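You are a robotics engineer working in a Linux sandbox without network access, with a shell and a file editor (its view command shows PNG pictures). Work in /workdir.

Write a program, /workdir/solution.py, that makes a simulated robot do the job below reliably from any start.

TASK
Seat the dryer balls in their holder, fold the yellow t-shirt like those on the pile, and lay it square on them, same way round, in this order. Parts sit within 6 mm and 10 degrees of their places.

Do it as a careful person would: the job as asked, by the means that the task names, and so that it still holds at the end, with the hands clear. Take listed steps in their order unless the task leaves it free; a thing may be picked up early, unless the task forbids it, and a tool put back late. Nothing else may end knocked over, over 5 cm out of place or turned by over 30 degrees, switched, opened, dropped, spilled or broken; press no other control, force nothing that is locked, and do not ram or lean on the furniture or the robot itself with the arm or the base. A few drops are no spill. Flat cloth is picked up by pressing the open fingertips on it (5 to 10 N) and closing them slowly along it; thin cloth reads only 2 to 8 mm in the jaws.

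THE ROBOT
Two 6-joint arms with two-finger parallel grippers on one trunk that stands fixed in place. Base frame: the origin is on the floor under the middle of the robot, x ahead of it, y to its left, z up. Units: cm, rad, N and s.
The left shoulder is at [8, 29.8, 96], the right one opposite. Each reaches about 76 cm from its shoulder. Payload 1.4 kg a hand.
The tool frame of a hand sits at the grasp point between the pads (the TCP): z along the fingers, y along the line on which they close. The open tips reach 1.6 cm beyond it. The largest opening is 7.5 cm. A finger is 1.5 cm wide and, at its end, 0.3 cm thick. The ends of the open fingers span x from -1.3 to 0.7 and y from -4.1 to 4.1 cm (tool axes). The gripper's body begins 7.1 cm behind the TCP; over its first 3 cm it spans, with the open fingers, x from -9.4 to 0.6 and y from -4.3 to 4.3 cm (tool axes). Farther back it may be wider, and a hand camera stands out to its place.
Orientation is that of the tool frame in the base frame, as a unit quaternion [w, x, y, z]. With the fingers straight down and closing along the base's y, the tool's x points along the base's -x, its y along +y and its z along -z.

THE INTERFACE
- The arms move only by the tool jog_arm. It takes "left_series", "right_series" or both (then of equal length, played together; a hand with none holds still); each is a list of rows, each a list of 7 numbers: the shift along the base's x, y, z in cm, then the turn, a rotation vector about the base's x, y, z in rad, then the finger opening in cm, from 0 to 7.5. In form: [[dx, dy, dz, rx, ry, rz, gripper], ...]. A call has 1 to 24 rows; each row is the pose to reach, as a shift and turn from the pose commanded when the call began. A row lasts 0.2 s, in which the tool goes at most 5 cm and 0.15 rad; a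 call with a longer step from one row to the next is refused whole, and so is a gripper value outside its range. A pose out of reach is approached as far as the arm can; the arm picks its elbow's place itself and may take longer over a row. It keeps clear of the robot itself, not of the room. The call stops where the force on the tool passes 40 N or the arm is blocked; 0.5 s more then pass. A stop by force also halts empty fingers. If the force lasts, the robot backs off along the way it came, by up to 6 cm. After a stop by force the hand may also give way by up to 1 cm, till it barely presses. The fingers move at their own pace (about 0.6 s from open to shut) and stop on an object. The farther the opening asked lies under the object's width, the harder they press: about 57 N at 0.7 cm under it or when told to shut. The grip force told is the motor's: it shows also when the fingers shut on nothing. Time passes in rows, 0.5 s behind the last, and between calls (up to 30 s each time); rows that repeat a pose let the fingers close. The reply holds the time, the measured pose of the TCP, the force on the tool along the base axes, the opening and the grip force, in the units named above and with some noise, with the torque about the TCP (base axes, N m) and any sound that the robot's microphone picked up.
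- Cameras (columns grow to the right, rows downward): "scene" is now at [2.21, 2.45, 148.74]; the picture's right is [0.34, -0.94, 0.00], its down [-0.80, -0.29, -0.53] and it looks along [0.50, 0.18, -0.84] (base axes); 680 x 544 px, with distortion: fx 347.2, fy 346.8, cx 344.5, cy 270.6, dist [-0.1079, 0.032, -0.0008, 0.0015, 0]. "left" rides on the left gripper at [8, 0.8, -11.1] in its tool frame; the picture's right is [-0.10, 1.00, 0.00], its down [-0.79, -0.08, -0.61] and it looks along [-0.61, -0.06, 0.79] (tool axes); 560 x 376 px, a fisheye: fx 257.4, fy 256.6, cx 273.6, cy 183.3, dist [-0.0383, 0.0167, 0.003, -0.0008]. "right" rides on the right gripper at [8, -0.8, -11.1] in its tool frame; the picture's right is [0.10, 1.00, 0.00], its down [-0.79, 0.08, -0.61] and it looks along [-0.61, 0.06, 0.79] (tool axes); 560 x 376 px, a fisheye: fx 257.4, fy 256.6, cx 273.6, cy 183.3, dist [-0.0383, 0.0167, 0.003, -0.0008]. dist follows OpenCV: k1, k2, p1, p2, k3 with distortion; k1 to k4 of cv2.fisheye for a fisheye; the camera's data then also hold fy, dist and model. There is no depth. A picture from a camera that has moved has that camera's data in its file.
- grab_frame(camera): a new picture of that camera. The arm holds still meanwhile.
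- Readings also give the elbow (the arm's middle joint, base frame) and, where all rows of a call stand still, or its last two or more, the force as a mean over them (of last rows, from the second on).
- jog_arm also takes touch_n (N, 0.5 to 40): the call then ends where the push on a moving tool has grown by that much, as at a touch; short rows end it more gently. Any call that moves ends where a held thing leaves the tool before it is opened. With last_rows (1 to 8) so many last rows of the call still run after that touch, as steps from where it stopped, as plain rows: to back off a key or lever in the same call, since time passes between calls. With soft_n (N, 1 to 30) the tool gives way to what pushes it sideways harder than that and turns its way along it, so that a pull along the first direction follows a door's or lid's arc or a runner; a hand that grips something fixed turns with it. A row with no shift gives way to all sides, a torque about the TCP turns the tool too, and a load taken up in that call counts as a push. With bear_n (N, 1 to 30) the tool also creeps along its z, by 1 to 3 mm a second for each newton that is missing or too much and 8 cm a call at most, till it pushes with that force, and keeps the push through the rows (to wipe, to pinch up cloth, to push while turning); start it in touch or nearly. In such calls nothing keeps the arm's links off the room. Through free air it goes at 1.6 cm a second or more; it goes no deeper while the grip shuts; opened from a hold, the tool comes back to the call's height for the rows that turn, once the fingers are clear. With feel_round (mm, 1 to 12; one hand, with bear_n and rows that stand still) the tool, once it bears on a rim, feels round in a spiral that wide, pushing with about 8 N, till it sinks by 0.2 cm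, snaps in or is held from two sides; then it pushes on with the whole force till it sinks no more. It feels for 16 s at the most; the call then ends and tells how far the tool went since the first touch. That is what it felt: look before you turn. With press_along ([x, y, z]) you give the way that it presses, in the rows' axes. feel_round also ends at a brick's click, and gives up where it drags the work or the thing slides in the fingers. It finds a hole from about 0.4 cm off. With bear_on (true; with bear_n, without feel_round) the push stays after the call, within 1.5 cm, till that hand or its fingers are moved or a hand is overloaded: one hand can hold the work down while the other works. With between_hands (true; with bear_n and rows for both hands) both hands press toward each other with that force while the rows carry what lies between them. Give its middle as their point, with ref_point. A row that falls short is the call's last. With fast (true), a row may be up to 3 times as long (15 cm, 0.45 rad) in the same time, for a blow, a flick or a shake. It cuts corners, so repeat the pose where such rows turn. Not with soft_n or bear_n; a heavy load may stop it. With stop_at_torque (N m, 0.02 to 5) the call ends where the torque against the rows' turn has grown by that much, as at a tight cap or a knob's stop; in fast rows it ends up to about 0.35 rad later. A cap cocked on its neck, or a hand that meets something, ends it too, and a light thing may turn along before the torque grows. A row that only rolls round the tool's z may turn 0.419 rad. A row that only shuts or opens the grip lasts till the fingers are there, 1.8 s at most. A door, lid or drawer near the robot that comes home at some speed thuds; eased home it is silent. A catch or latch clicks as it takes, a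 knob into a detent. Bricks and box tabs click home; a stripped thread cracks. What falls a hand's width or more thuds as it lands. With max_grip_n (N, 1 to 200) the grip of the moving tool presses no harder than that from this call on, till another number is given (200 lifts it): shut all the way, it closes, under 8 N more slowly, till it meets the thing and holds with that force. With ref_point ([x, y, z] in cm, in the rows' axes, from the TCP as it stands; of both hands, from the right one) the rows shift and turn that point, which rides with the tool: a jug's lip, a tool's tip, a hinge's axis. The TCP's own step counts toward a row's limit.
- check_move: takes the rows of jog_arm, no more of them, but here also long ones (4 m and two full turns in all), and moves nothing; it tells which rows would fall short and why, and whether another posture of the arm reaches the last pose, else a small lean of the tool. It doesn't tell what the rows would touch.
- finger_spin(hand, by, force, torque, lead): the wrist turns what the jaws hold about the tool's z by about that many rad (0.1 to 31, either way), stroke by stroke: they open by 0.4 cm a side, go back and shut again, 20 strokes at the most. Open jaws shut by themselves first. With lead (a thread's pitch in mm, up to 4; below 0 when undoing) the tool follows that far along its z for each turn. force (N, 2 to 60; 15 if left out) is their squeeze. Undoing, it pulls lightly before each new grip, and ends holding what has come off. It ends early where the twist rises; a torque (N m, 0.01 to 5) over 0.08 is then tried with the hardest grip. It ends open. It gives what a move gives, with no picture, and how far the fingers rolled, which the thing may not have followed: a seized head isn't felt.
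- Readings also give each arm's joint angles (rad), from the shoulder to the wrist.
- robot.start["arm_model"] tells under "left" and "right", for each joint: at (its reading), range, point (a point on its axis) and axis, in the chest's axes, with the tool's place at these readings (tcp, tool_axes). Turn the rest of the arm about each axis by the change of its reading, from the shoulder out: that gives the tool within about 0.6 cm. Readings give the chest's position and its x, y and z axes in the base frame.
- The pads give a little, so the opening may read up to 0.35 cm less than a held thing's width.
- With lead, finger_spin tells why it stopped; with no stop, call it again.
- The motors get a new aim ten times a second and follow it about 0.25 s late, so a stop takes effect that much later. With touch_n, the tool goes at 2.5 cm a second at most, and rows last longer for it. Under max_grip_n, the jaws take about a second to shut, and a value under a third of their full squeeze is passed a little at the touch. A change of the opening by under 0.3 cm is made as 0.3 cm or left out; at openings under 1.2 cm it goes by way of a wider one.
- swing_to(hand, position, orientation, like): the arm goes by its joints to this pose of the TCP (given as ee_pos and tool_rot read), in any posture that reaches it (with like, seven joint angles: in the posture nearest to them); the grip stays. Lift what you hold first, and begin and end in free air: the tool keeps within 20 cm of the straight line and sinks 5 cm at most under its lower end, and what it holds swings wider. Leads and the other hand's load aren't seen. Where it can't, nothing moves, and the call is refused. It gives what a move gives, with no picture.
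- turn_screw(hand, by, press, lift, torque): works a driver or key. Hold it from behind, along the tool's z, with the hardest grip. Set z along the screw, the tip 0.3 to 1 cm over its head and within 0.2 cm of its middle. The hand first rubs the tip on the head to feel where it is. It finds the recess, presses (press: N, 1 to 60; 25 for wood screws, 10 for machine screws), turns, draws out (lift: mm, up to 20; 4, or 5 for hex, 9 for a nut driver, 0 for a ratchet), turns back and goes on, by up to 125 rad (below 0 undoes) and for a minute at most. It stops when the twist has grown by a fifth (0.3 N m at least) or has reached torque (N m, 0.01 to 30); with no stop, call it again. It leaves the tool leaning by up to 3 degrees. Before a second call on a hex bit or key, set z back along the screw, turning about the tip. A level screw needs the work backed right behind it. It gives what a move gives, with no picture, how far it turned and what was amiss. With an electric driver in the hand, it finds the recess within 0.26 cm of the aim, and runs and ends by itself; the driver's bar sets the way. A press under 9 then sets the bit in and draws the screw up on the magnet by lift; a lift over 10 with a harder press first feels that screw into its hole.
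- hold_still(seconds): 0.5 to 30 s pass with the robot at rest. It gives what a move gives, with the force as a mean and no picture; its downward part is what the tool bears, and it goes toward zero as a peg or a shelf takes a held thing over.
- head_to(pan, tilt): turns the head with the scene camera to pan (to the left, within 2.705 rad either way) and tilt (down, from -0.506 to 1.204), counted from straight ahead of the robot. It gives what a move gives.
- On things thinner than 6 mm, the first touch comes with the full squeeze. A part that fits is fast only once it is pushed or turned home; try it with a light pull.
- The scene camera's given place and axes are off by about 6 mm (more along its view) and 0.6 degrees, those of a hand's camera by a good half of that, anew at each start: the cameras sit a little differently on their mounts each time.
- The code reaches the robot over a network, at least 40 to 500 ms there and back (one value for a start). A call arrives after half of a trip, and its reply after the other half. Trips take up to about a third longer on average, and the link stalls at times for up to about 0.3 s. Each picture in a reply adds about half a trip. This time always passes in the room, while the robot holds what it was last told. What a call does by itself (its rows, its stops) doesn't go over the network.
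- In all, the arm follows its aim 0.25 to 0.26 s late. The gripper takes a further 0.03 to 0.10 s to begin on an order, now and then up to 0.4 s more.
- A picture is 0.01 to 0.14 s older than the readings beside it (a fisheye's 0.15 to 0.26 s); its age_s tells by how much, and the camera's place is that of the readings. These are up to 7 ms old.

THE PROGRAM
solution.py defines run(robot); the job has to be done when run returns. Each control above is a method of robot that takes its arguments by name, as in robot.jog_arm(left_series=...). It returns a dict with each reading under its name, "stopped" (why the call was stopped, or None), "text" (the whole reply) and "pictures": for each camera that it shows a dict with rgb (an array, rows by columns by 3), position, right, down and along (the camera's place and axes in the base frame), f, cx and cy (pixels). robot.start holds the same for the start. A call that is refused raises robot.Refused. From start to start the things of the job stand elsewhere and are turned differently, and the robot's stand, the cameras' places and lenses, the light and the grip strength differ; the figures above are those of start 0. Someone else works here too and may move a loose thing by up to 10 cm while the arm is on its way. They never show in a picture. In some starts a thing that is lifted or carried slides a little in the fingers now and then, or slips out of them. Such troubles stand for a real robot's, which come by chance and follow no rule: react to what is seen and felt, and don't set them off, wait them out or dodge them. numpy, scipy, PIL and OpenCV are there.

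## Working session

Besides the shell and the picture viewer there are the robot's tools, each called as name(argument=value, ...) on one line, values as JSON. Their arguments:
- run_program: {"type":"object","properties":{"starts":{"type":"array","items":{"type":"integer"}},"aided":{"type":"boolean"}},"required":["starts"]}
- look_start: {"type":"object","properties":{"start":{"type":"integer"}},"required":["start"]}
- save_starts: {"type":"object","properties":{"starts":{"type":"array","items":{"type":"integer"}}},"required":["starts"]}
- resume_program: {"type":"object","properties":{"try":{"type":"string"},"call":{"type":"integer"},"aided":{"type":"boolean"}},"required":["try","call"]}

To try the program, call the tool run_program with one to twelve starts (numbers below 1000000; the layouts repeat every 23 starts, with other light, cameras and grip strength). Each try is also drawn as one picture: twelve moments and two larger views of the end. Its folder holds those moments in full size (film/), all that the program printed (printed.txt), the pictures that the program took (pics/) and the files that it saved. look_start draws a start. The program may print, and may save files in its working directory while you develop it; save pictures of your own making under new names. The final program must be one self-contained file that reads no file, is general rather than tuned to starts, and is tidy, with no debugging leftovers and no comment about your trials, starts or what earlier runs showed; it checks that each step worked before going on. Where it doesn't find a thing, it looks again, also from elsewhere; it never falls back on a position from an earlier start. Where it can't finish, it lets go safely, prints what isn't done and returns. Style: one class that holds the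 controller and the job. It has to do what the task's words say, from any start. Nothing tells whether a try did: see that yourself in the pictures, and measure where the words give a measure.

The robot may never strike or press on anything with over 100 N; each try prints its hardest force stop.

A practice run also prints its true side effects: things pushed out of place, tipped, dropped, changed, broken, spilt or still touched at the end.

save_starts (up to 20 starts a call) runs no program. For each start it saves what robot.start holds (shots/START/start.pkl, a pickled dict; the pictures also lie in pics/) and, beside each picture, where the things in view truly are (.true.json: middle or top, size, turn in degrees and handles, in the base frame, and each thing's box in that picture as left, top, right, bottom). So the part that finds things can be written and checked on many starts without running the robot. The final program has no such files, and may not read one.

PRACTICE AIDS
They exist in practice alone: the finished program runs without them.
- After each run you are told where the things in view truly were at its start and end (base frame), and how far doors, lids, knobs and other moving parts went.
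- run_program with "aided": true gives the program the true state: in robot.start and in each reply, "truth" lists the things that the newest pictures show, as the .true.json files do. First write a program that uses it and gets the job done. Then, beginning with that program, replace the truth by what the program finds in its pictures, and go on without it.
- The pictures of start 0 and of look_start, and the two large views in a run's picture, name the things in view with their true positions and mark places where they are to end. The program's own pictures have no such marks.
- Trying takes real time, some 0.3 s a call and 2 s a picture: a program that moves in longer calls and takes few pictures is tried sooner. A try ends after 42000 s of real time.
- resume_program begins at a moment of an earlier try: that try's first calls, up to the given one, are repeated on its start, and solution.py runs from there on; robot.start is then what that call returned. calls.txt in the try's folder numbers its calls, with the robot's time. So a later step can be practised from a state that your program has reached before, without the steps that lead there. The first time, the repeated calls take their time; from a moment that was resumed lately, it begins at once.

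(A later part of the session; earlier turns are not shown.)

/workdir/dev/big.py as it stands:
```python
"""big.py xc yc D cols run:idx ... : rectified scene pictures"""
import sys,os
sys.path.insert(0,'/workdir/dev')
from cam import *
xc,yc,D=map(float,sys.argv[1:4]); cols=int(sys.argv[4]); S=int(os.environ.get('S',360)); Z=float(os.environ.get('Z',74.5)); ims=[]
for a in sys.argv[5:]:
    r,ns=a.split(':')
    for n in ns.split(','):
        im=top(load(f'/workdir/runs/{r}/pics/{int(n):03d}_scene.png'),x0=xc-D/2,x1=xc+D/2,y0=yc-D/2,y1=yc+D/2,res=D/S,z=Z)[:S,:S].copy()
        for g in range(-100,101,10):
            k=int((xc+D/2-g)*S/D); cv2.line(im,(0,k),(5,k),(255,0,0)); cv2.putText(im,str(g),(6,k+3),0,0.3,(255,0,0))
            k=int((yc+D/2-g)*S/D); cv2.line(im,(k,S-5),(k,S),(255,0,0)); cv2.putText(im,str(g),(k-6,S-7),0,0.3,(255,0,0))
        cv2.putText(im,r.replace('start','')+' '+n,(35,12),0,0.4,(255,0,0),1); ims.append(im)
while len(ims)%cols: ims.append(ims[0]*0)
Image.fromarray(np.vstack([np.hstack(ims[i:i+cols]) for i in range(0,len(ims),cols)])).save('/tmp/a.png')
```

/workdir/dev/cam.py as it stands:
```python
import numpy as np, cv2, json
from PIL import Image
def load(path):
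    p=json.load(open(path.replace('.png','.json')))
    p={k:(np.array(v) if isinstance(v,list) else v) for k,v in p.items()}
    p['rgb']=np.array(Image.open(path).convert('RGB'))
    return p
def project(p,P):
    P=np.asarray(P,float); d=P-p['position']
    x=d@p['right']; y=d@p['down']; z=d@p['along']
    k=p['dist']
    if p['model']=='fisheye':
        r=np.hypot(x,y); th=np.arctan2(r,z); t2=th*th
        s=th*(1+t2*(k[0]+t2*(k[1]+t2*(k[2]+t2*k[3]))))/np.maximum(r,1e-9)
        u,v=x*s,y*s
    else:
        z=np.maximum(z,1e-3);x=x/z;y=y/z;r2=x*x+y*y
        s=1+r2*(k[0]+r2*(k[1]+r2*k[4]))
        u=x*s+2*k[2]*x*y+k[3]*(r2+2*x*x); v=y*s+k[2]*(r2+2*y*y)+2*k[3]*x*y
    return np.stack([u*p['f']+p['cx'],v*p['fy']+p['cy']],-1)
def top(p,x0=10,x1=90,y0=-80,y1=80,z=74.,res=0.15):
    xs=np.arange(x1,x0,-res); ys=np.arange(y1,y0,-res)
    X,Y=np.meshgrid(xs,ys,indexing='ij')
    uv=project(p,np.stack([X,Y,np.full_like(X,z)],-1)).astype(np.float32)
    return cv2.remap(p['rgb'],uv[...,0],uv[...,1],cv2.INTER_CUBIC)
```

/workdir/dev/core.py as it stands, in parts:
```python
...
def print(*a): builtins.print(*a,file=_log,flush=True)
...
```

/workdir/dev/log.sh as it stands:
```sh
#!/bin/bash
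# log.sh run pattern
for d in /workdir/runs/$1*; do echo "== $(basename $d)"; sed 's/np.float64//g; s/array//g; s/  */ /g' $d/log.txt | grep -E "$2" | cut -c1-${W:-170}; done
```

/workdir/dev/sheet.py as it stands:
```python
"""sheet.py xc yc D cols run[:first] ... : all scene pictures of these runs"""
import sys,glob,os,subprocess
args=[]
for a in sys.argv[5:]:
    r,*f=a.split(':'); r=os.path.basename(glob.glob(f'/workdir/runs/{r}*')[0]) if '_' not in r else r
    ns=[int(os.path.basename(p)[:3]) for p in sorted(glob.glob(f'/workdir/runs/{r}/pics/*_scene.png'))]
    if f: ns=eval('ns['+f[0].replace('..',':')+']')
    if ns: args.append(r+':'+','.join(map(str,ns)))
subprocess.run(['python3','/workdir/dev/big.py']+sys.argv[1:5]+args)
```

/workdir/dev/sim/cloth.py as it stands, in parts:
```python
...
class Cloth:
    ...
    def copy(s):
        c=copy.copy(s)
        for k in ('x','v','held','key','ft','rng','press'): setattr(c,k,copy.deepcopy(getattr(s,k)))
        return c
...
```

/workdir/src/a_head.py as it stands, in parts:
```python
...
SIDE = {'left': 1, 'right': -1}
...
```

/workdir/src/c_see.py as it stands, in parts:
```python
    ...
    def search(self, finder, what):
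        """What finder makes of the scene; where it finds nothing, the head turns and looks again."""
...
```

View /tmp/a.png

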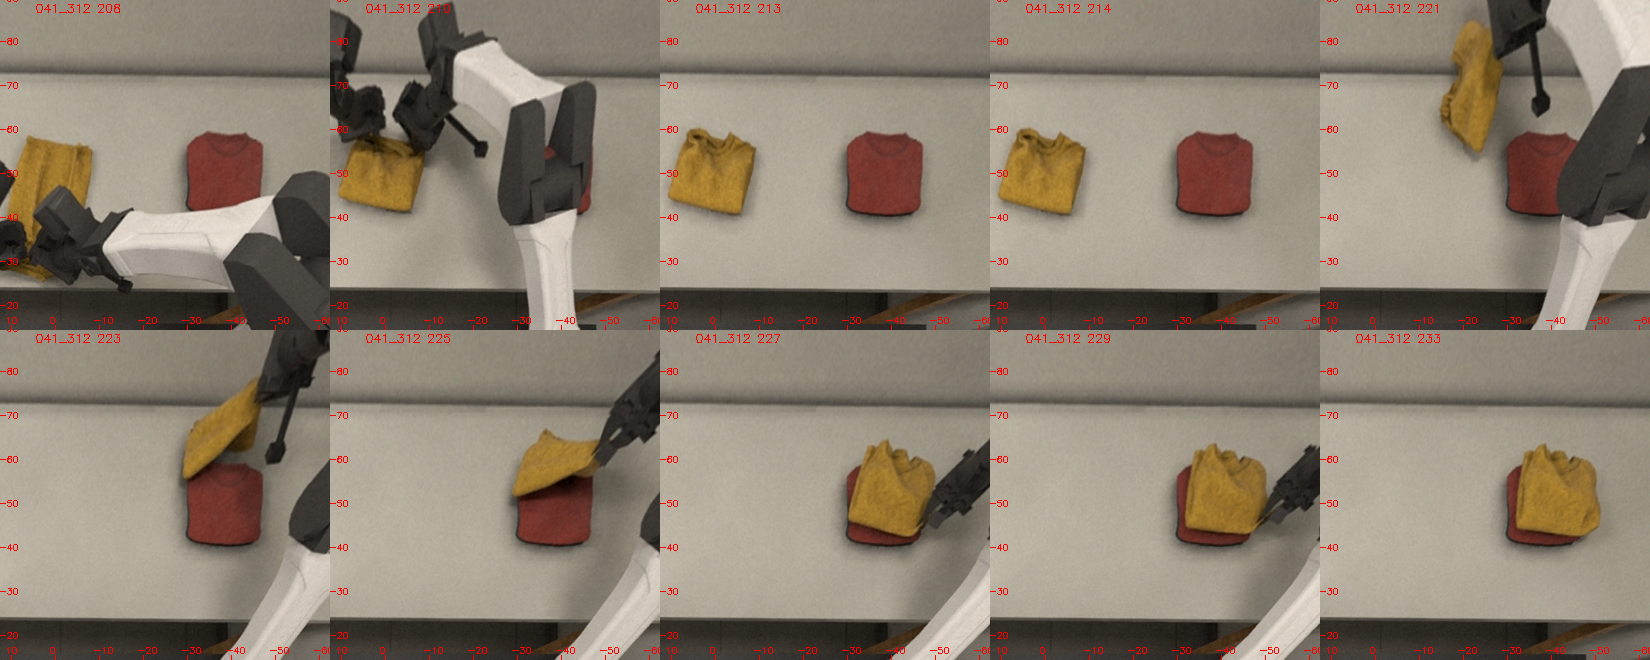

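```bash
cd /workdir; Z=78 S=270 python3 dev/sheet.py 58 -28 80 7 041_start299:-7.. 041_start302:-7.. 041_start304:-9..-2 041_start314:-9..-2
```

```text
(no output)
```

View /tmp/a.png

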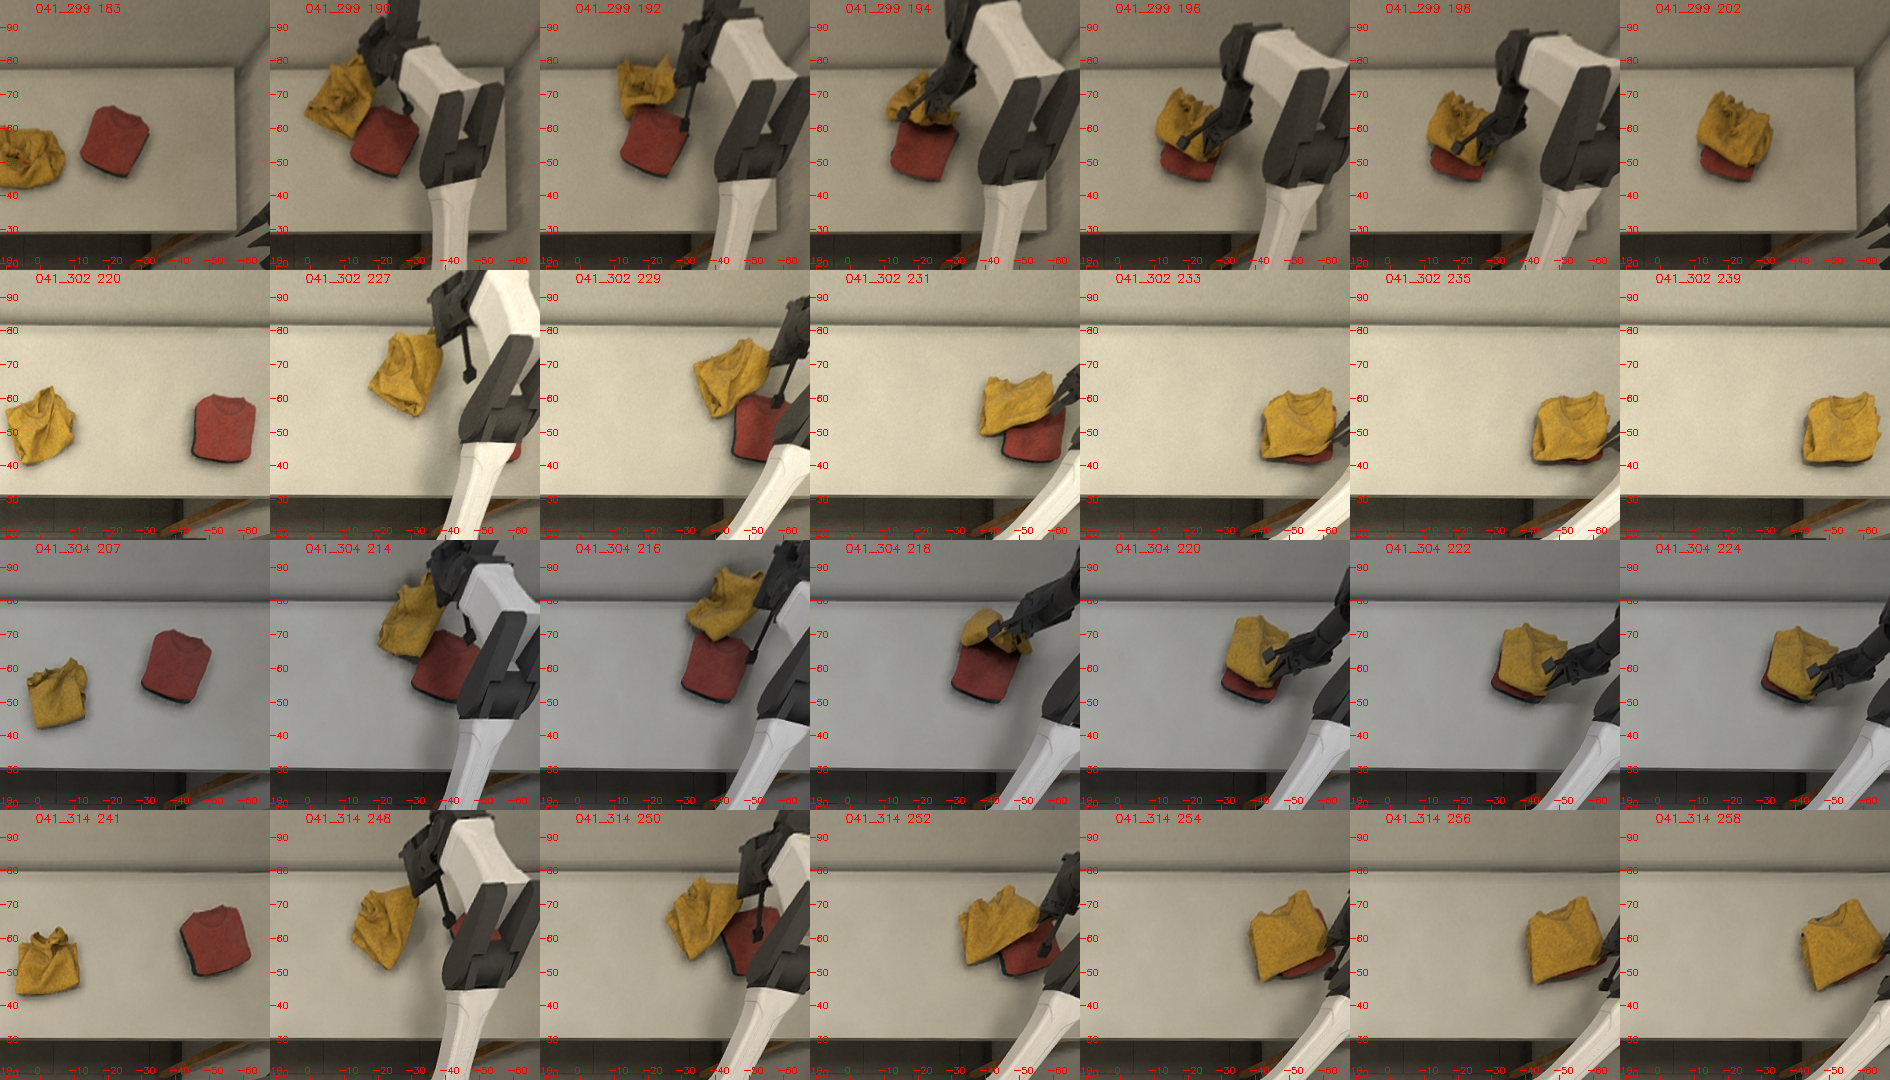

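```bash
cd /workdir; grep -nE 'SIDE|stance|touch|closed|drawn|fold edge|edges|STOPPED|LOOK|body|shift|SLIDE|slid' runs/041_start312/log.txt | cut -c1-230 | sed -n 40,110p
```

```text
77:  drawn True 203.9 [(array([38. ,  6.9, 78.7]), 0.28, [0.7, 1.4, 0.0])]
78:LOOK 203.9 1938 area 303 [([45.1, -2.9, 74.7], [[64.7, 9.8, 76.1], [64.3, -17.1, 74.2], [34.3, -14.8, 76.3], [37.8, 7.6, 78.5]], [28.1, -1.7, 74.2])]
79:  shift left [ 1.9 -0.9] + [0. 0.] n 144 cost 0.8
80:  touch left [64.5  9.  75.5] target [64.1  9.3 74.5] goal [36.8  6.9] [0.4, -0.2, 2.9]
81:  STOPPED 214.0 None [('left hand out of reach, approached as far as the arm can', 'row 10 (row 10: the arm would meet the other arm; short by 1.2 cm and 0.0 rad)')] [array([56.3,  8.9, 75.9])]
82:  STOPPED 215.1 None [('left hand out of reach, approached as far as the arm can', 'row 1 (row 1: the arm would meet the other arm; short by 3.8 cm and 0.0 rad)')] [array([56.3,  8.9, 75.9])]
83:  closed left 215.1 [56.3  8.9 75.9] [0.8, 0.1, 0.4] 3.04
84:  shift left [ 1.9 -0.9] + [0. 0.] n 138 cost 0.8
85:  touch left [64.6  8.9 75.6] target [64.1  9.3 74.5] goal [36.2  6.5] [0.0, 0.5, 1.8]
86:  STOPPED 223.6 None [('left hand out of reach, approached as far as the arm can', 'row 9 (row 9: the arm would meet the other arm; short by 0.7 cm and 0.0 rad)')] [array([56.6,  8.8, 76.2])]
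87:  STOPPED 224.7 None [('left hand out of reach, approached as far as the arm can', 'row 1 (row 1: the arm would meet the other arm; short by 4.2 cm and 0.0 rad)')] [array([56.6,  8.7, 76.2])]
88:  closed left 224.7 [56.6  8.7 76.2] [0.8, 0.1, -0.7] 3.2
89:LOOK 237.6 2579 area 895 [([46.3, -1.8, 74.7], [[63.9, 13.5, 74.2], [65.4, -15.5, 74.7], [35.2, -12.9, 76.3], [37.0, 7.5, 76.7]], [30.4, 0.8, 74.2])]
90:  edges [(2, 16.2, 12.5), (6, 15.7, 12.4), (10, 14.9, 12.7), (18, 11.1, 13.0), (26, 11.6, 14.8), (31, 12.6, 15.0)]
91:SIDE left left 2.39 14.75 3.48 r 58.19
92:SIDE left right 26.86 10.37 6.98 r 49.38
93:  stance [(-18, 28, 43), (50, 43, 43)] gap 2.64 cost 72.12
94:  stance [(51, 10, 10)] gap 99 cost 4.0
95:  shift right [ 1.9 -1.1] + [-0.5  0.7] n 115 cost 0.28
96:  touch right [38.8  7.6 74.8] target [38.7  7.5 73.7] goal [38.4  8.4] [-1.0, 1.0, 5.6]
97:  closed right 250.3 [38.7  8.2 74.8] [1.4, 1.2, 5.7] 0.52
98:  drawn True 252.5 [(array([38.3,  6.8, 78.3]), 0.5, [1.6, 3.0, -1.6])]
99:LOOK 252.5 2836 area 384 [([46.0, -1.6, 75.1], [[63.7, 13.5, 74.2], [65.3, -15.5, 74.7], [34.8, -12.3, 76.3], [36.8, 5.8, 79.2]], [30.2, 1.6, 74.2])]
100:  shift left [ 1.9 -0.9] + [0.5 0.6] n 144 cost 0.23
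101:  touch left [63.4 11.1 75.3] target [63.3 11.3 74.2] goal [63.9 11.7] [-2.1, 1.5, 2.2]
102:  closed left 263.6 [64.4 11.2 75.2] [-0.5, -0.4, 4.9] 0.2
103:  drawn True 266.0 [(array([63.9,  0.6, 76.2]), 0.2, [-4.5, 2.5, 1.6]), (array([38.4,  8.1, 76.5]), 0.5, [-0.1, -0.9, 0.2])]
104:  fold edge 6.96 [8.5, 9.4, 9.9, 6.2, 3.1, 0.0, 0.0, 12.5, 10.4]
105:  drawn True 267.7 [(array([38.4,  8.2, 76.5]), 0.5, [0.0, -0.1, -0.8])]
106:LOOK 281.0 3448 area 834 [([46.8, -1.3, 74.6], [[65.3, 1.3, 74.9], [65.9, -15.0, 74.6], [35.6, -11.6, 76.3], [36.6, 7.8, 77.1]], [30.1, 1.9, 74.2])]
107:  edges [(2, 10.0, 11.6), (6, 10.3, 11.4), (10, 10.5, 11.5), (18, 11.5, 11.2), (26, 12.8, 13.4), (31, 13.1, 13.8)]
108:SIDE left left 0.39 8.61 8.4 r 62.03
109:SIDE left right 26.5 11.38 6.17 r 50.41
110:  stance [(-23, 36, 42), (50, 36, 36)] gap 3.78 cost 79.8
111:  stance [(52, 10, 10)] gap 99 cost 4.0
112:  shift right [ 1.6 -0.7] + [-0.4  0.4] n 106 cost 0.32
113:  touch right [39.   9.2 74.9] target [38.8  8.9 73.7] goal [38.6  9.5] [-0.2, -0.2, 3.8]
114:  closed right 293.9 [38.8  9.2 74.9] [-1.8, -3.4, 5.3] 0.42
115:  drawn True 295.9 [(array([38.4,  7.2, 78.6]), 0.4, [2.1, 1.2, -1.7])]
116:LOOK 295.9 3666 area 277 [([46.4, -1.3, 75.0], [[64.8, 1.1, 74.8], [65.6, -14.8, 74.7], [35.4, -11.6, 76.3], [36.3, 5.5, 80.0]], [29.9, 1.9, 74.2])]
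117:  shift left [ 1.9 -0.9] + [0.3 0.2] n 153 cost 0.42
118:  touch left [65.6  4.6 75.7] target [65.1  5.1 74.5] goal [65.8  5.1] [-0.9, 0.6, 4.5]
119:  closed left 307.0 [65.9  4.7 75.7] [-2.5, -0.3, 3.2] 0.42
120:  drawn True 308.6 [(array([66.3,  4.4, 76. ]), 0.4, [-1.3, 0.8, 2.0]), (array([39. ,  7.6, 76.8]), 0.4, [0.4, 0.8, -0.1])]
121:  fold edge 11.93 [10.1, 10.8, 8.9, 4.8, 0.0, 0.0, 11.8, 12.3, 10.6]
122:  drawn True 310.8 [(array([38.8,  3. , 76.5]), 0.4, [1.5, 0.4, -1.2])]
123:LOOK 324.0 4099 area 772 [([47.9, -1.3, 74.7], [[66.6, 1.0, 74.9], [66.7, -14.4, 74.5], [36.9, -10.5, 76.3], [36.9, 0.8, 77.4]], [31.1, 2.7, 74.2])]
124:  edges [(2, 10.1, 10.8), (6, 10.8, 10.6), (10, 10.9, 10.3), (18, 11.0, 10.2), (26, 10.4, 12.4), (31, 10.9, 11.1)]
126:  body [66.2 -0.2] 174.04 misfit 0.22 37.69
127:SIDE right right 1.38 12.25 5.48 r 60.29
128:SIDE right left 26.98 15.52 2.86 r 53.32
129:  stance [(17, 36, 42), (-48, 36, 36)] gap 5.11 cost 64.8
130:  stance [(-53, 20, 20)] gap 99 cost 16.0
131:  shift left [ 1.9 -0.9] + [-0.3 -1.4] n 137 cost 0.32
132:  touch left [ 40.  -14.3  75.5] target [ 39.7 -13.7  74. ] goal [ 39.7 -15.6] [-0.5, 0.0, 5.8]
133:  closed left 336.9 [ 39.9 -15.6  75.5] [1.1, -1.5, 6.2] 0.42
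134:  drawn True 338.8 [(array([40.5, -9.1, 78.4]), 0.4, [0.6, -1.9, -0.4])]
135:LOOK 338.8 4323 area 173 [([47.8, -1.2, 74.9], [[66.3, 1.0, 74.9], [66.7, -14.7, 74.6], [37.0, -5.4, 77.3], [36.8, 0.1, 77.3]], [31.0, 2.0, 74.2])]
136:  shift right [ 1.3 -0.5] + [ 0.2 -0.8] n 44 cost 0.21
137:  touch right [ 65.1 -12.6  74.4] target [ 64.9 -12.7  73.7] goal [ 65.7 -13.5] [-1.0, 0.5, 1.4]
138:  closed right 352.0 [ 66.5 -13.   74.3] [-0.6, 0.0, 5.9] 0.22
139:  drawn True 354.2 [(array([66.5, -7.1, 75.3]), 0.22, [-3.3, -2.0, 0.7]), (array([40.9, -6.7, 76.7]), 0.4, [-1.8, 1.9, 0.6])]
140:  fold edge 11.11 [9.3, 10.4, 2.8, 0.0, 0.0, 0.0, 11.0, 11.3, 10.5]
141:  drawn True 356.5 [(array([41.7, -1.9, 76.5]), 0.4, [1.7, -2.6, -0.3])]
142:LOOK 369.2 4963 area 610 [([49.8, 1.3, 74.8], [[68.3, 0.4, 74.9], [67.3, -8.1, 76.6], [38.1, 1.0, 75.9], [38.8, 3.5, 77.2]], [33.2, 5.9, 74.2])]
143:  edges [(2, 7.0, 9.7), (6, 7.7, 9.9), (10, 7.9, 9.6), (18, 8.1, 8.9), (26, 8.2, 7.5), (31, 9.1, 7.5)]
147:  stance [(-85, 20, 35), (65, 28, 28)] gap 4.06 cost 47.36
148:  shift left [ 1.9 -0.9] + [-0.3  0.2] n 137 cost 0.19
149:  touch left [36.5  9.2 74.8] target [36.   9.3 74. ] goal [35.8  8.9] [-0.1, 0.6, 4.3]
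150:  shift right no edge
151:  touch right [34.9 -2.3 74.4] target [34.6 -2.5 73.4] goal [34.8 -1.9] [-2.0, -2.6, 7.8]
```

```bash
cd /workdir; ls runs/041_start312/pics/*_scene.png | wc -l;  S=300 python3 dev/sheet.py 46 0 62 6 041_start312:8..26; cat dev/k2.py
```

```text
34
import sys,itertools,numpy as np
exec(open('/workdir/src/a_head.py').read().split('np.set_print')[0]+open('/workdir/src/a_head.py').read().split('flush=True)  #DBG')[1])
np.set_printoptions(precision=1,suppress=True,linewidth=170)
def st(hand,tips,T):
    out=[]
    az=azimuth(hand,tips[1])
    for sw,t in itertools.product(range(-30,31,15),T):
        f=orient(az+sw,t)
        if posture(hand,tips[1],f)[0]<0.04 or trunk_gap(tips[1],f)<1: continue
        rots=[f if k==1 else within_reach(hand,p,f) for k,p in enumerate(tips)]
        if any(r is None for r in rots): continue
        out.append((sw,t,np.array([posture(hand,p,r)[1] for p,r in zip(tips,rots)])))
    return out
def best(tips,far):
    S=[st(far,tips[far],(0,10,20,28,36,43)),st(OTHER[far],tips[OTHER[far]],(0,10,20,28,36,43,50))]; r=[]
    for a,b in itertools.product(*S):
        G=(norm(a[2][:,:,None]-b[2][:,None])-ARM_RADII[:,None]-ARM_RADII).min((1,2)); g=G.min()
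        r.append((a[1]+0.3*b[1]+0.3*(abs(a[0])+abs(b[0]))+30*max(0,4-g),g,a[:2],b[:2],G.argmin()))
    return min(r) if r else None
def txt(r): return '        --               ' if r is None else f'g{r[1]:4.1f}@{r[4]} F{r[2][0]:3d}/{r[2][1]:2d} C{r[3][0]:3d}/{r[3][1]:2d} '
for hem,lane in [(57,0),(60,0),(63,0),(66,0),(60,-7),(63,-7),(66,-4),(57,-14),(60,-14)]:
    for side in (1,-1):
        P=lambda a,b,z:at(placed((a,-side*b),vec(hem,lane),180),TABLE+z)
        far=[P(1.4,12,8),P(1.4,12,0),P(1.4,9,4),P(1.4,4.8,1.5),P(1.4,4.8,8)]; fh='left' if side==1 else 'right'
        row=f'hem{hem} lane{lane:3d} side{side:2d} rc{distance(OTHER[fh],P(26.3,19.3,0)):.0f} rf{distance(fh,far[1]):.0f} '
        for w in (19.3,13,9,5):
            near=[P(26.3,w,6),P(26.3,w,5),P(26.3,w/2,6),P(26.3,-1,2.3),P(26.3,-1,8)]
            row+=txt(best({fh:far,OTHER[fh]:near},fh))+'|'
        print(row,flush=True)
```

View /tmp/a.png

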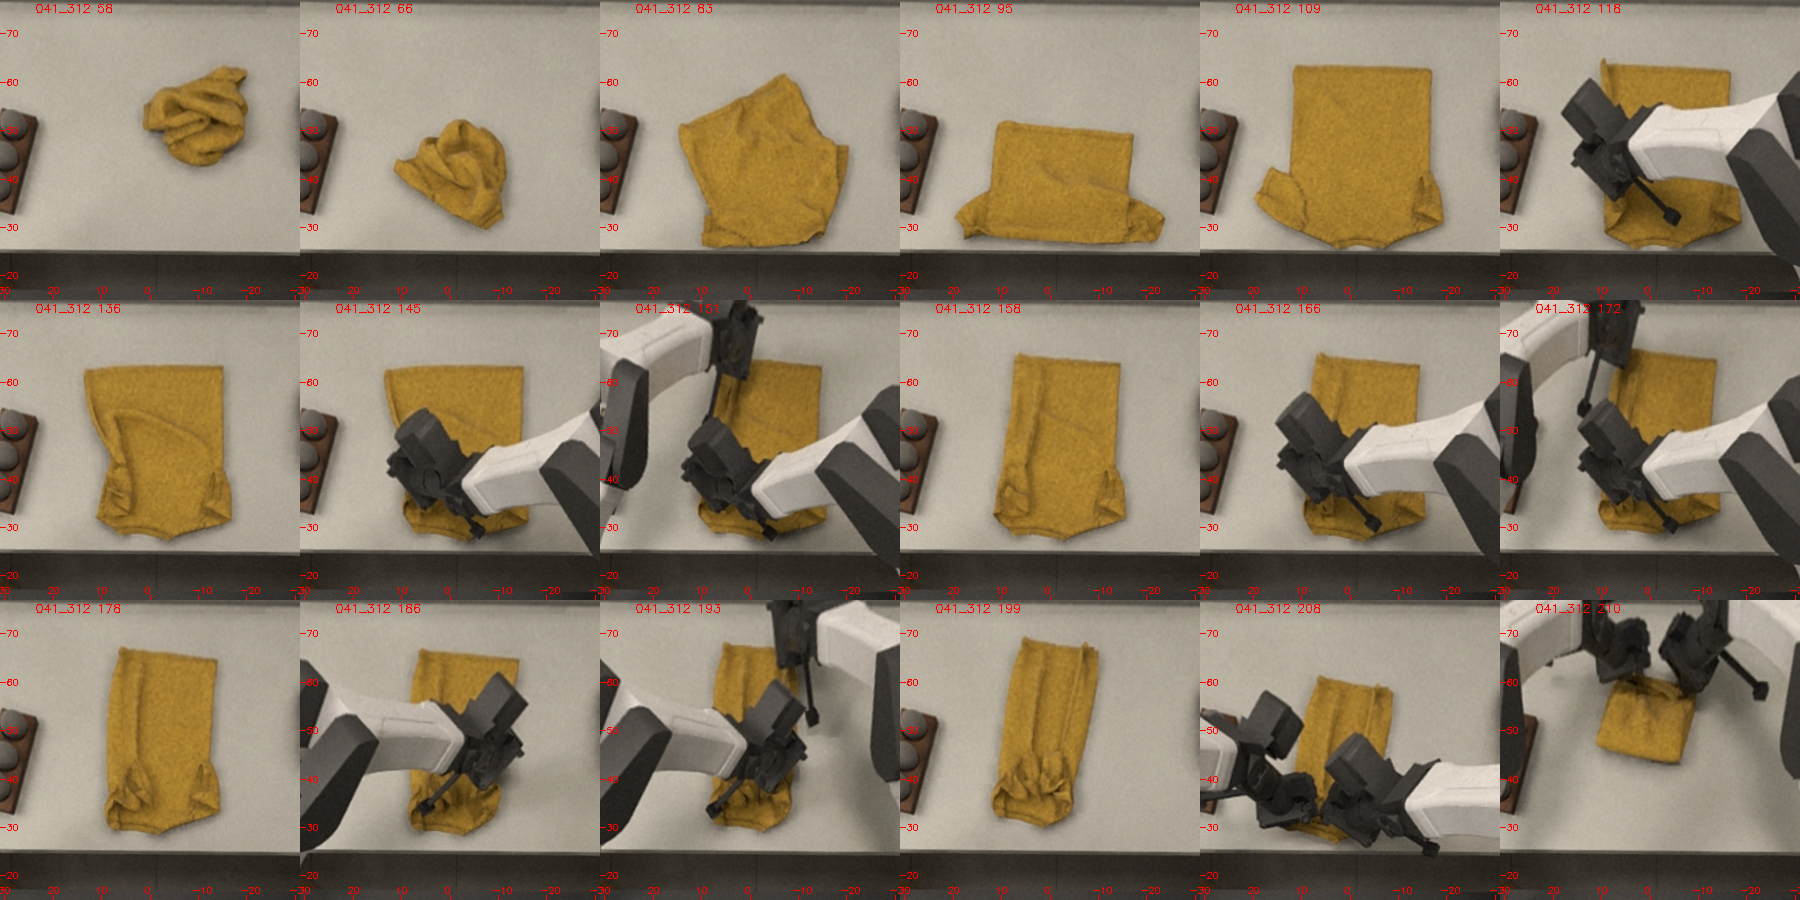

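```bash
cd /workdir; sed -e 's/for w in (19.3,13,9,5):/for w,z in ((14,2.5),(12.5,3),(11,3),(9.5,3)):/' -e 's/near=\[.*$/near=[P(26.3,w,z),P(26.3,w,z),P(26.3,w\/2,4.5),P(26.3,-1,2.3),P(26.3,-1,8)]/' -e 's/30\*max(0,4-g)/30*max(0,4.5-g)/' dev/k2.py > dev/k3.py; time python3 dev/k3.py; cat dev/sim/z5.py; ls dev/sim
```

```text
hem57 lane  0 side 1 rc55 rf53 g 5.9@1 F  0/10 C  0/50 |g 4.6@1 F  0/10 C  0/43 |g 5.8@1 F  0/10 C  0/43 |g 4.8@1 F  0/10 C  0/36 |
hem57 lane  0 side-1 rc55 rf53 g 5.9@1 F  0/10 C  0/50 |g 4.6@1 F  0/10 C  0/43 |g 5.8@1 F  0/10 C  0/43 |g 4.8@1 F  0/10 C  0/36 |
hem60 lane  0 side 1 rc57 rf56 g 5.3@1 F  0/20 C  0/43 |g 6.1@1 F  0/20 C  0/43 |g 5.2@1 F  0/20 C  0/36 |g 6.4@1 F  0/20 C  0/36 |
hem60 lane  0 side-1 rc57 rf56 g 5.3@1 F  0/20 C  0/43 |g 6.1@1 F  0/20 C  0/43 |g 5.2@1 F  0/20 C  0/36 |g 6.4@1 F  0/20 C  0/36 |
hem63 lane  0 side 1 rc58 rf58 g 5.8@1 F  0/28 C  0/43 |g 4.6@1 F  0/28 C  0/36 |g 5.7@1 F  0/28 C  0/36 |g 4.7@1 F  0/28 C  0/28 |
hem63 lane  0 side-1 rc58 rf58 g 5.8@1 F  0/28 C  0/43 |g 4.6@1 F  0/28 C  0/36 |g 5.7@1 F  0/28 C  0/36 |g 4.7@1 F  0/28 C  0/28 |
hem66 lane  0 side 1 rc60 rf61 g 5.4@1 F  0/36 C  0/43 |g 6.2@1 F  0/36 C  0/43 |g 5.1@1 F  0/36 C  0/36 |g 6.3@1 F  0/36 C  0/36 |
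hem66 lane  0 side-1 rc60 rf61 g 5.4@1 F  0/36 C  0/43 |g 6.2@1 F  0/36 C  0/43 |g 5.1@1 F  0/36 C  0/36 |g 6.3@1 F  0/36 C  0/36 |
hem60 lane -7 side 1 rc51 rf58 g 6.6@1 F  0/28 C  0/36 |g 5.2@1 F  0/28 C  0/28 |g 6.3@1 F  0/28 C  0/28 |g 5.0@1 F  0/28 C  0/20 |
hem60 lane -7 side-1 rc63 rf54 g 4.8@1 F  0/20 C  0/43 |g 5.3@1 F  0/20 C  0/43 |g 6.2@1 F  0/20 C  0/43 |g 5.3@1 F  0/20 C  0/36 |
hem63 lane -7 side 1 rc52 rf61 g 5.9@1 F  0/28 C  0/43 |g 5.2@1 F  0/28 C  0/36 |g 6.4@1 F  0/28 C  0/36 |g 5.6@1 F  0/28 C  0/28 |
hem63 lane -7 side-1 rc64 rf57 g 5.0@1 F  0/28 C  0/43 |g 4.9@1 F  0/20 C-15/50 |g 5.2@1 F  0/20 C  0/50 |g 6.3@1 F  0/20 C  0/50 |
hem66 lane -4 side 1 rc56 rf63 g 5.9@1 F  0/36 C  0/43 |g 4.7@1 F  0/36 C  0/36 |g 5.9@1 F  0/36 C  0/36 |g 4.5@1 F  0/36 C  0/28 |
hem66 lane -4 side-1 rc63 rf60 g 5.4@1 F  0/28 C-15/50 |g 4.9@1 F  0/28 C  0/50 |g 6.0@1 F  0/28 C  0/50 |g 5.4@1 F  0/28 C  0/43 |
hem57 lane-14 side 1 rc43 rf59 g 6.5@1 F  0/28 C  0/28 |g 4.9@1 F  0/28 C  0/20 |g 5.7@1 F  0/28 C  0/20 |g 6.6@1 F  0/28 C  0/20 |
hem57 lane-14 side-1 rc68 rf50 g 5.0@1 F  0/10 C  0/50 |g 5.4@1 F  0/10 C  0/50 |g 6.2@1 F  0/10 C  0/50 |g 5.0@1 F  0/10 C  0/43 |
hem60 lane-14 side 1 rc45 rf62 g 4.8@1 F  0/36 C  0/28 |g 5.6@1 F  0/36 C  0/28 |g 6.6@1 F  0/36 C  0/28 |g 5.2@1 F  0/36 C  0/20 |
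hem60 lane-14 side-1 rc69 rf53 g 5.7@1 F  0/20 C  0/50 |g 6.0@1 F  0/20 C  0/50 |g 4.9@1 F  0/20 C  0/43 |g 5.7@1 F  0/20 C  0/43 |
from z3 import *
FL=7.7
def stag(c,s,hem,g=(26.3,19.3),ha=1.4,wait=8,hb=12.1):
    P=lambda a,b,z=None:(hem-a,s*b) if z is None else (hem-a,s*b,z)
    q=near(c,g[0],-g[1]*s); a,b=hem-q[0],q[1]*s
    end=FL+0.7-0.78*(b-FL)
    c.pinch({'c':(P(a,b),160*s)},3.2)
    c.move({'c':[P(a,b-2,3.5),P(a,wait,5)]},15)
    q=near(c,ha,-hb*s); q0=c.P[np.linalg.norm(c.P-(ha,-hb*s),axis=1).argmin()]; a2,b2=hem-q[0]+ha-q0[0],q[1]*s+hb-abs(q0[1])
    c.pinch({'h':(P(a2,b2),71*s)},3.2); e2=FL+0.7-0.78*(b2-FL)
    H=[P(a2-0.4,u,z) for u,z in arc(b2,e2,(35,80,130),0.8)+[(e2,1.5)]]
    C=[P(a,wait+(end-wait)*k,z) for k,z in ((0.15,5.5),(0.45,6),(0.8,4.8),(1,2.3))]
    c.move({'c':C,'h':H},15); c.release('c',T=0.4); return c.release()
def f5(e,kw):
    kw=dict(kw); over=kw.pop('over',0); hem=60
    c=Cloth(**HARD[e]).flat(np.array([hem,0.]),180); c.edge=hem-37.3+over if over else -99; c.run(0.6)
    for s in (1,-1): stag(c,s,hem,**kw)
    try: w=c.widths(np.array([hem,0.]),180)
    except ValueError: w=['','']
    return [c.draw((42,0),text=f'o{over} '+' '.join(f'{k}{v}' for k,v in kw.items()).replace(', ',',')+f'\n{w[0]}\n{w[1]}',S=190,D=48)]
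if __name__=='__main__':
    table([dict(),dict(ha=4),dict(ha=7),dict(over=5),dict(over=7),dict(g=(27,16.5))],f5,4)
cal1.py
cal2.py
cloth.py
common.py
x1.py
x2.py
x3.py
x4.py
x5.py
x6.py
x7.py
x8.py
y1.py
y2.py
y3.py
y4.py
z1.py
z2.py
z3.py
z4.py
z5.py
real	0m4.741s
user	0m4.843s
sys	0m0.052s
```

```bash
cd /workdir; cat dev/stage.py; W=200 dev/log.sh 041 'LANE' 
```

```text
"""stage.py cols run... : the parked-arm scene pictures (LOOKs) of the shirt, centred on the lane"""
import sys,glob,os,re
sys.path.insert(0,'/workdir/dev')
from cam import *
S=int(os.environ.get('S',220)); D=float(os.environ.get('D',66)); cols=int(sys.argv[1]); rows=[]
for a in sys.argv[2:]:
    r,*f=a.split(':'); d=glob.glob(f'/workdir/runs/{r}*')[0]; log=open(d+'/log.txt').read()
    lane=float(re.search(r'LANE (\S+)',log)[1]); T=[float(t) for t in re.findall(r'LOOK (\S+)',log)]
    ps=sorted(glob.glob(d+'/pics/*_scene.png')); import json
    calls=[l for l in open(d+'/calls.txt')]
    # scene pictures that follow a LOOK time
    ts=[float(l.split()[1]) for l in calls if 'grab_frame' in l]
    ps=sorted(p for p in glob.glob(d+'/pics/*.png') if not os.path.basename(p).startswith('000')); ts=ts[len(ts)-len(ps):]
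    ts,ps=zip(*[(t,p) for t,p in zip(ts,ps) if 'scene' in p])
    pick=sorted({min(range(len(ts)),key=lambda k:abs(ts[k]-t-0.3)+(9 if ts[k]<t-0.06 else 0)) for t in T})
    if f: pick=eval('pick['+f[0].replace('..',':')+']')
    ims=[]
    for k in pick[:cols]:
        im=top(load(ps[k]),x0=49-D/2,x1=49+D/2,y0=lane-D/2,y1=lane+D/2,res=D/S,z=74.5)[:S,:S].copy()
        cv2.putText(im,os.path.basename(d).replace('start','')+' '+os.path.basename(ps[k])[:3],(3,11),0,0.38,(255,0,0),1); ims.append(im)
    rows.append(np.hstack(ims+[ims[0]*0]*(cols-len(ims))))
Image.fromarray(np.vstack(rows)).save('/tmp/a.png')
== 041_start299
LANE 6.0 gap -1.17 hem 65.0 edge 30.6 reach 62.31
== 041_start300
LANE -11.0 gap 1.43 hem 63.0 edge 27.0 reach 62.62
== 041_start302
LANE -2.0 gap 2.28 hem 67.0 edge 32.8 reach 62.77
== 041_start303
LANE -13.0 gap 0.94 hem 58.0 edge 21.6 reach 59.26
== 041_start304
LANE -2.0 gap 2.24 hem 66.0 edge 31.8 reach 61.82
== 041_start306
LANE 0.0 gap 8.05 hem 63.0 edge 22.8 reach 58.35
== 041_start310
LANE -2.0 gap 1.53 hem 63.0 edge 19.0 reach 58.99
== 041_start312
LANE -2.0 gap 4.82 hem 63.0 edge 25.0 reach 58.99
== 041_start314
LANE -1.0 gap 4.22 hem 66.0 edge 31.8 reach 61.51
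== 041_start316
LANE 0.0 gap 5.41 hem 63.0 edge 26.2 reach 58.35
== 041_start318
LANE 0.0 gap 7.67 hem 65.0 edge 31.4 reach 60.25
== 041_start319
LANE 0.0 gap 6.47 hem 63.0 edge 21.6 reach 58.35
```

```bash
cd /workdir; cat > dev/flats.py <<'E'
"""flats.py run : the picture before the first SIDE line of each start"""
import sys,glob,os,re
sys.path.insert(0,'/workdir/dev')
from cam import *
S=int(os.environ.get('S',400)); D=54; ims=[]; key=os.environ.get('K','SIDE'); nth=int(os.environ.get('N',0)); cols=int(os.environ.get('C',4))
for d in [d for r in sys.argv[1:] for d in sorted(glob.glob(f'/workdir/runs/{r}*'))]:
    if not os.path.isdir(d): continue
    log=open(d+'/log.txt').read(); parts=log.split('\n'+key)
    if len(parts)<nth+2: continue
    lane=float(re.search(r'LANE (\S+)',log)[1]); hem=float(re.search(r'LANE .* hem (\S+)',log)[1])
    t=float(re.findall(r'LOOK (\S+)','\n'.join(parts[:nth+1]))[-1])
    ts=[float(l.split()[1]) for l in open(d+'/calls.txt') if 'grab_frame' in l]
    ps=sorted(p for p in glob.glob(d+'/pics/*.png') if not os.path.basename(p).startswith('000')); ts=ts[len(ts)-len(ps):]
    ts,ps=zip(*[(u,p) for u,p in zip(ts,ps) if 'scene' in p])
    k=min(range(len(ts)),key=lambda k:abs(ts[k]-t-0.3)+(9 if ts[k]<t-0.06 else 0)); xc=hem-18
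    im=top(load(ps[k]),x0=xc-D/2,x1=xc+D/2,y0=lane-D/2,y1=lane+D/2,res=D/S,z=74.5)[:S,:S].copy()
    im=np.clip(im*(200/np.percentile(im,90)),0,255).astype(np.uint8)
    cv2.putText(im,os.path.basename(d).replace('start','')+' '+os.path.basename(ps[k])[:3],(3,11),0,0.4,(255,0,0),1); ims.append(im)
while len(ims)%cols: ims.append(ims[0]*0)
Image.fromarray(np.vstack([np.hstack(ims[i:i+cols]) for i in range(0,len(ims),cols)])).save('/tmp/a.png')
E
S=420 python3 dev/flats.py 041
```

```text
(no output)
```

View /tmp/a.png

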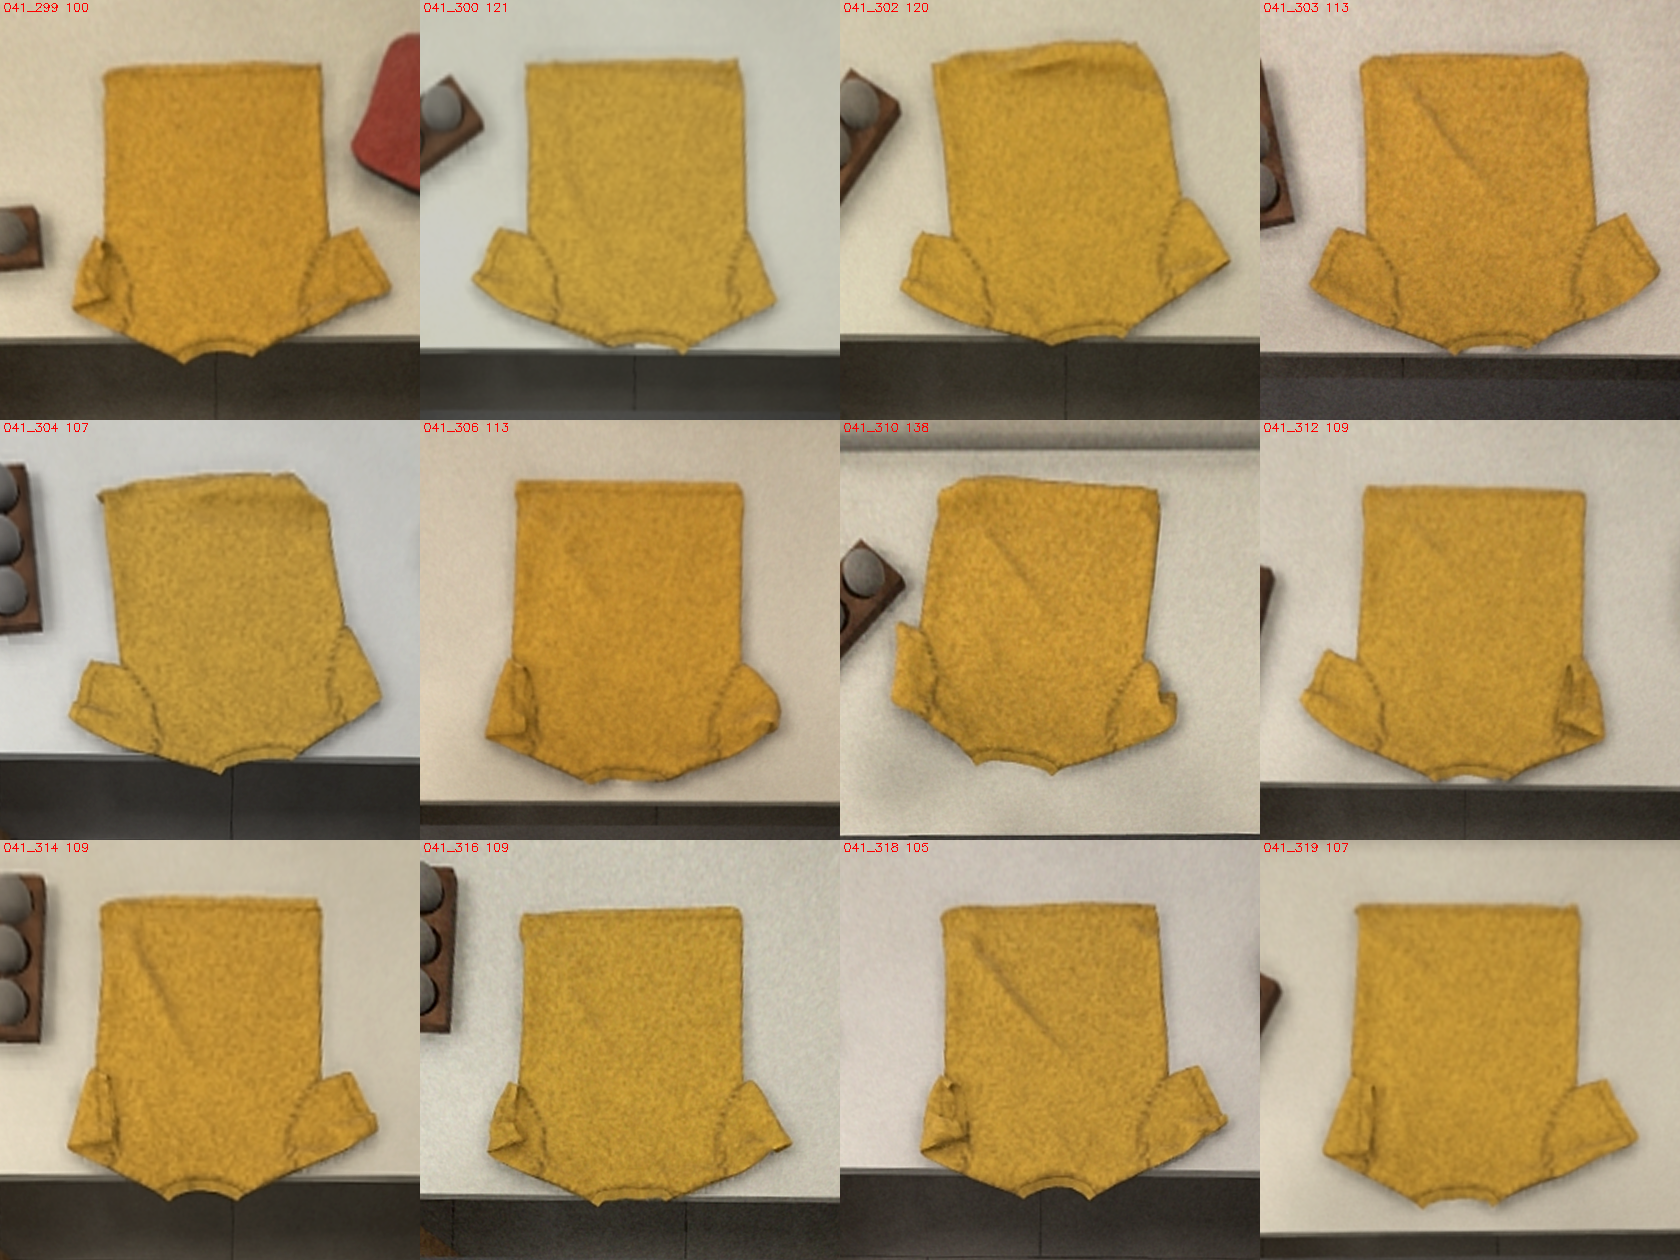

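```bash
cd /workdir; ls runs/041_start312 runs/041_start312/film; python3 - <<'E'
from PIL import Image
import glob
ims=[]
for s in (312,302,314,304):
    f=sorted(glob.glob(f'/workdir/runs/041_start{s}/film/*'))
    print(f[-3:],[Image.open(x).size for x in f[-3:]])
E
```

```text
runs/041_start312:
calls.txt
film
film.png
log.txt
pics
printed.txt
solution.py

runs/041_start312/film:
00_0s.png
01_27s.png
02_66s.png
03_87s.png
04_138s.png
05_189s.png
06_253s.png
07_324s.png
08_385s.png
09_398s.png
10_423s.png
11_433s.png
['/workdir/runs/041_start312/film/09_398s.png', '/workdir/runs/041_start312/film/10_423s.png', '/workdir/runs/041_start312/film/11_433s.png'] [(640, 400), (640, 400), (640, 400)]
['/workdir/runs/041_start302/film/09_352s.png', '/workdir/runs/041_start302/film/10_371s.png', '/workdir/runs/041_start302/film/11_380s.png'] [(640, 400), (640, 400), (640, 400)]
['/workdir/runs/041_start314/film/09_405s.png', '/workdir/runs/041_start314/film/10_413s.png', '/workdir/runs/041_start314/film/11_421s.png'] [(640, 400), (640, 400), (640, 400)]
['/workdir/runs/041_start304/film/09_352s.png', '/workdir/runs/041_start304/film/10_358s.png', '/workdir/runs/041_start304/film/11_367s.png'] [(640, 400), (640, 400), (640, 400)]
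```

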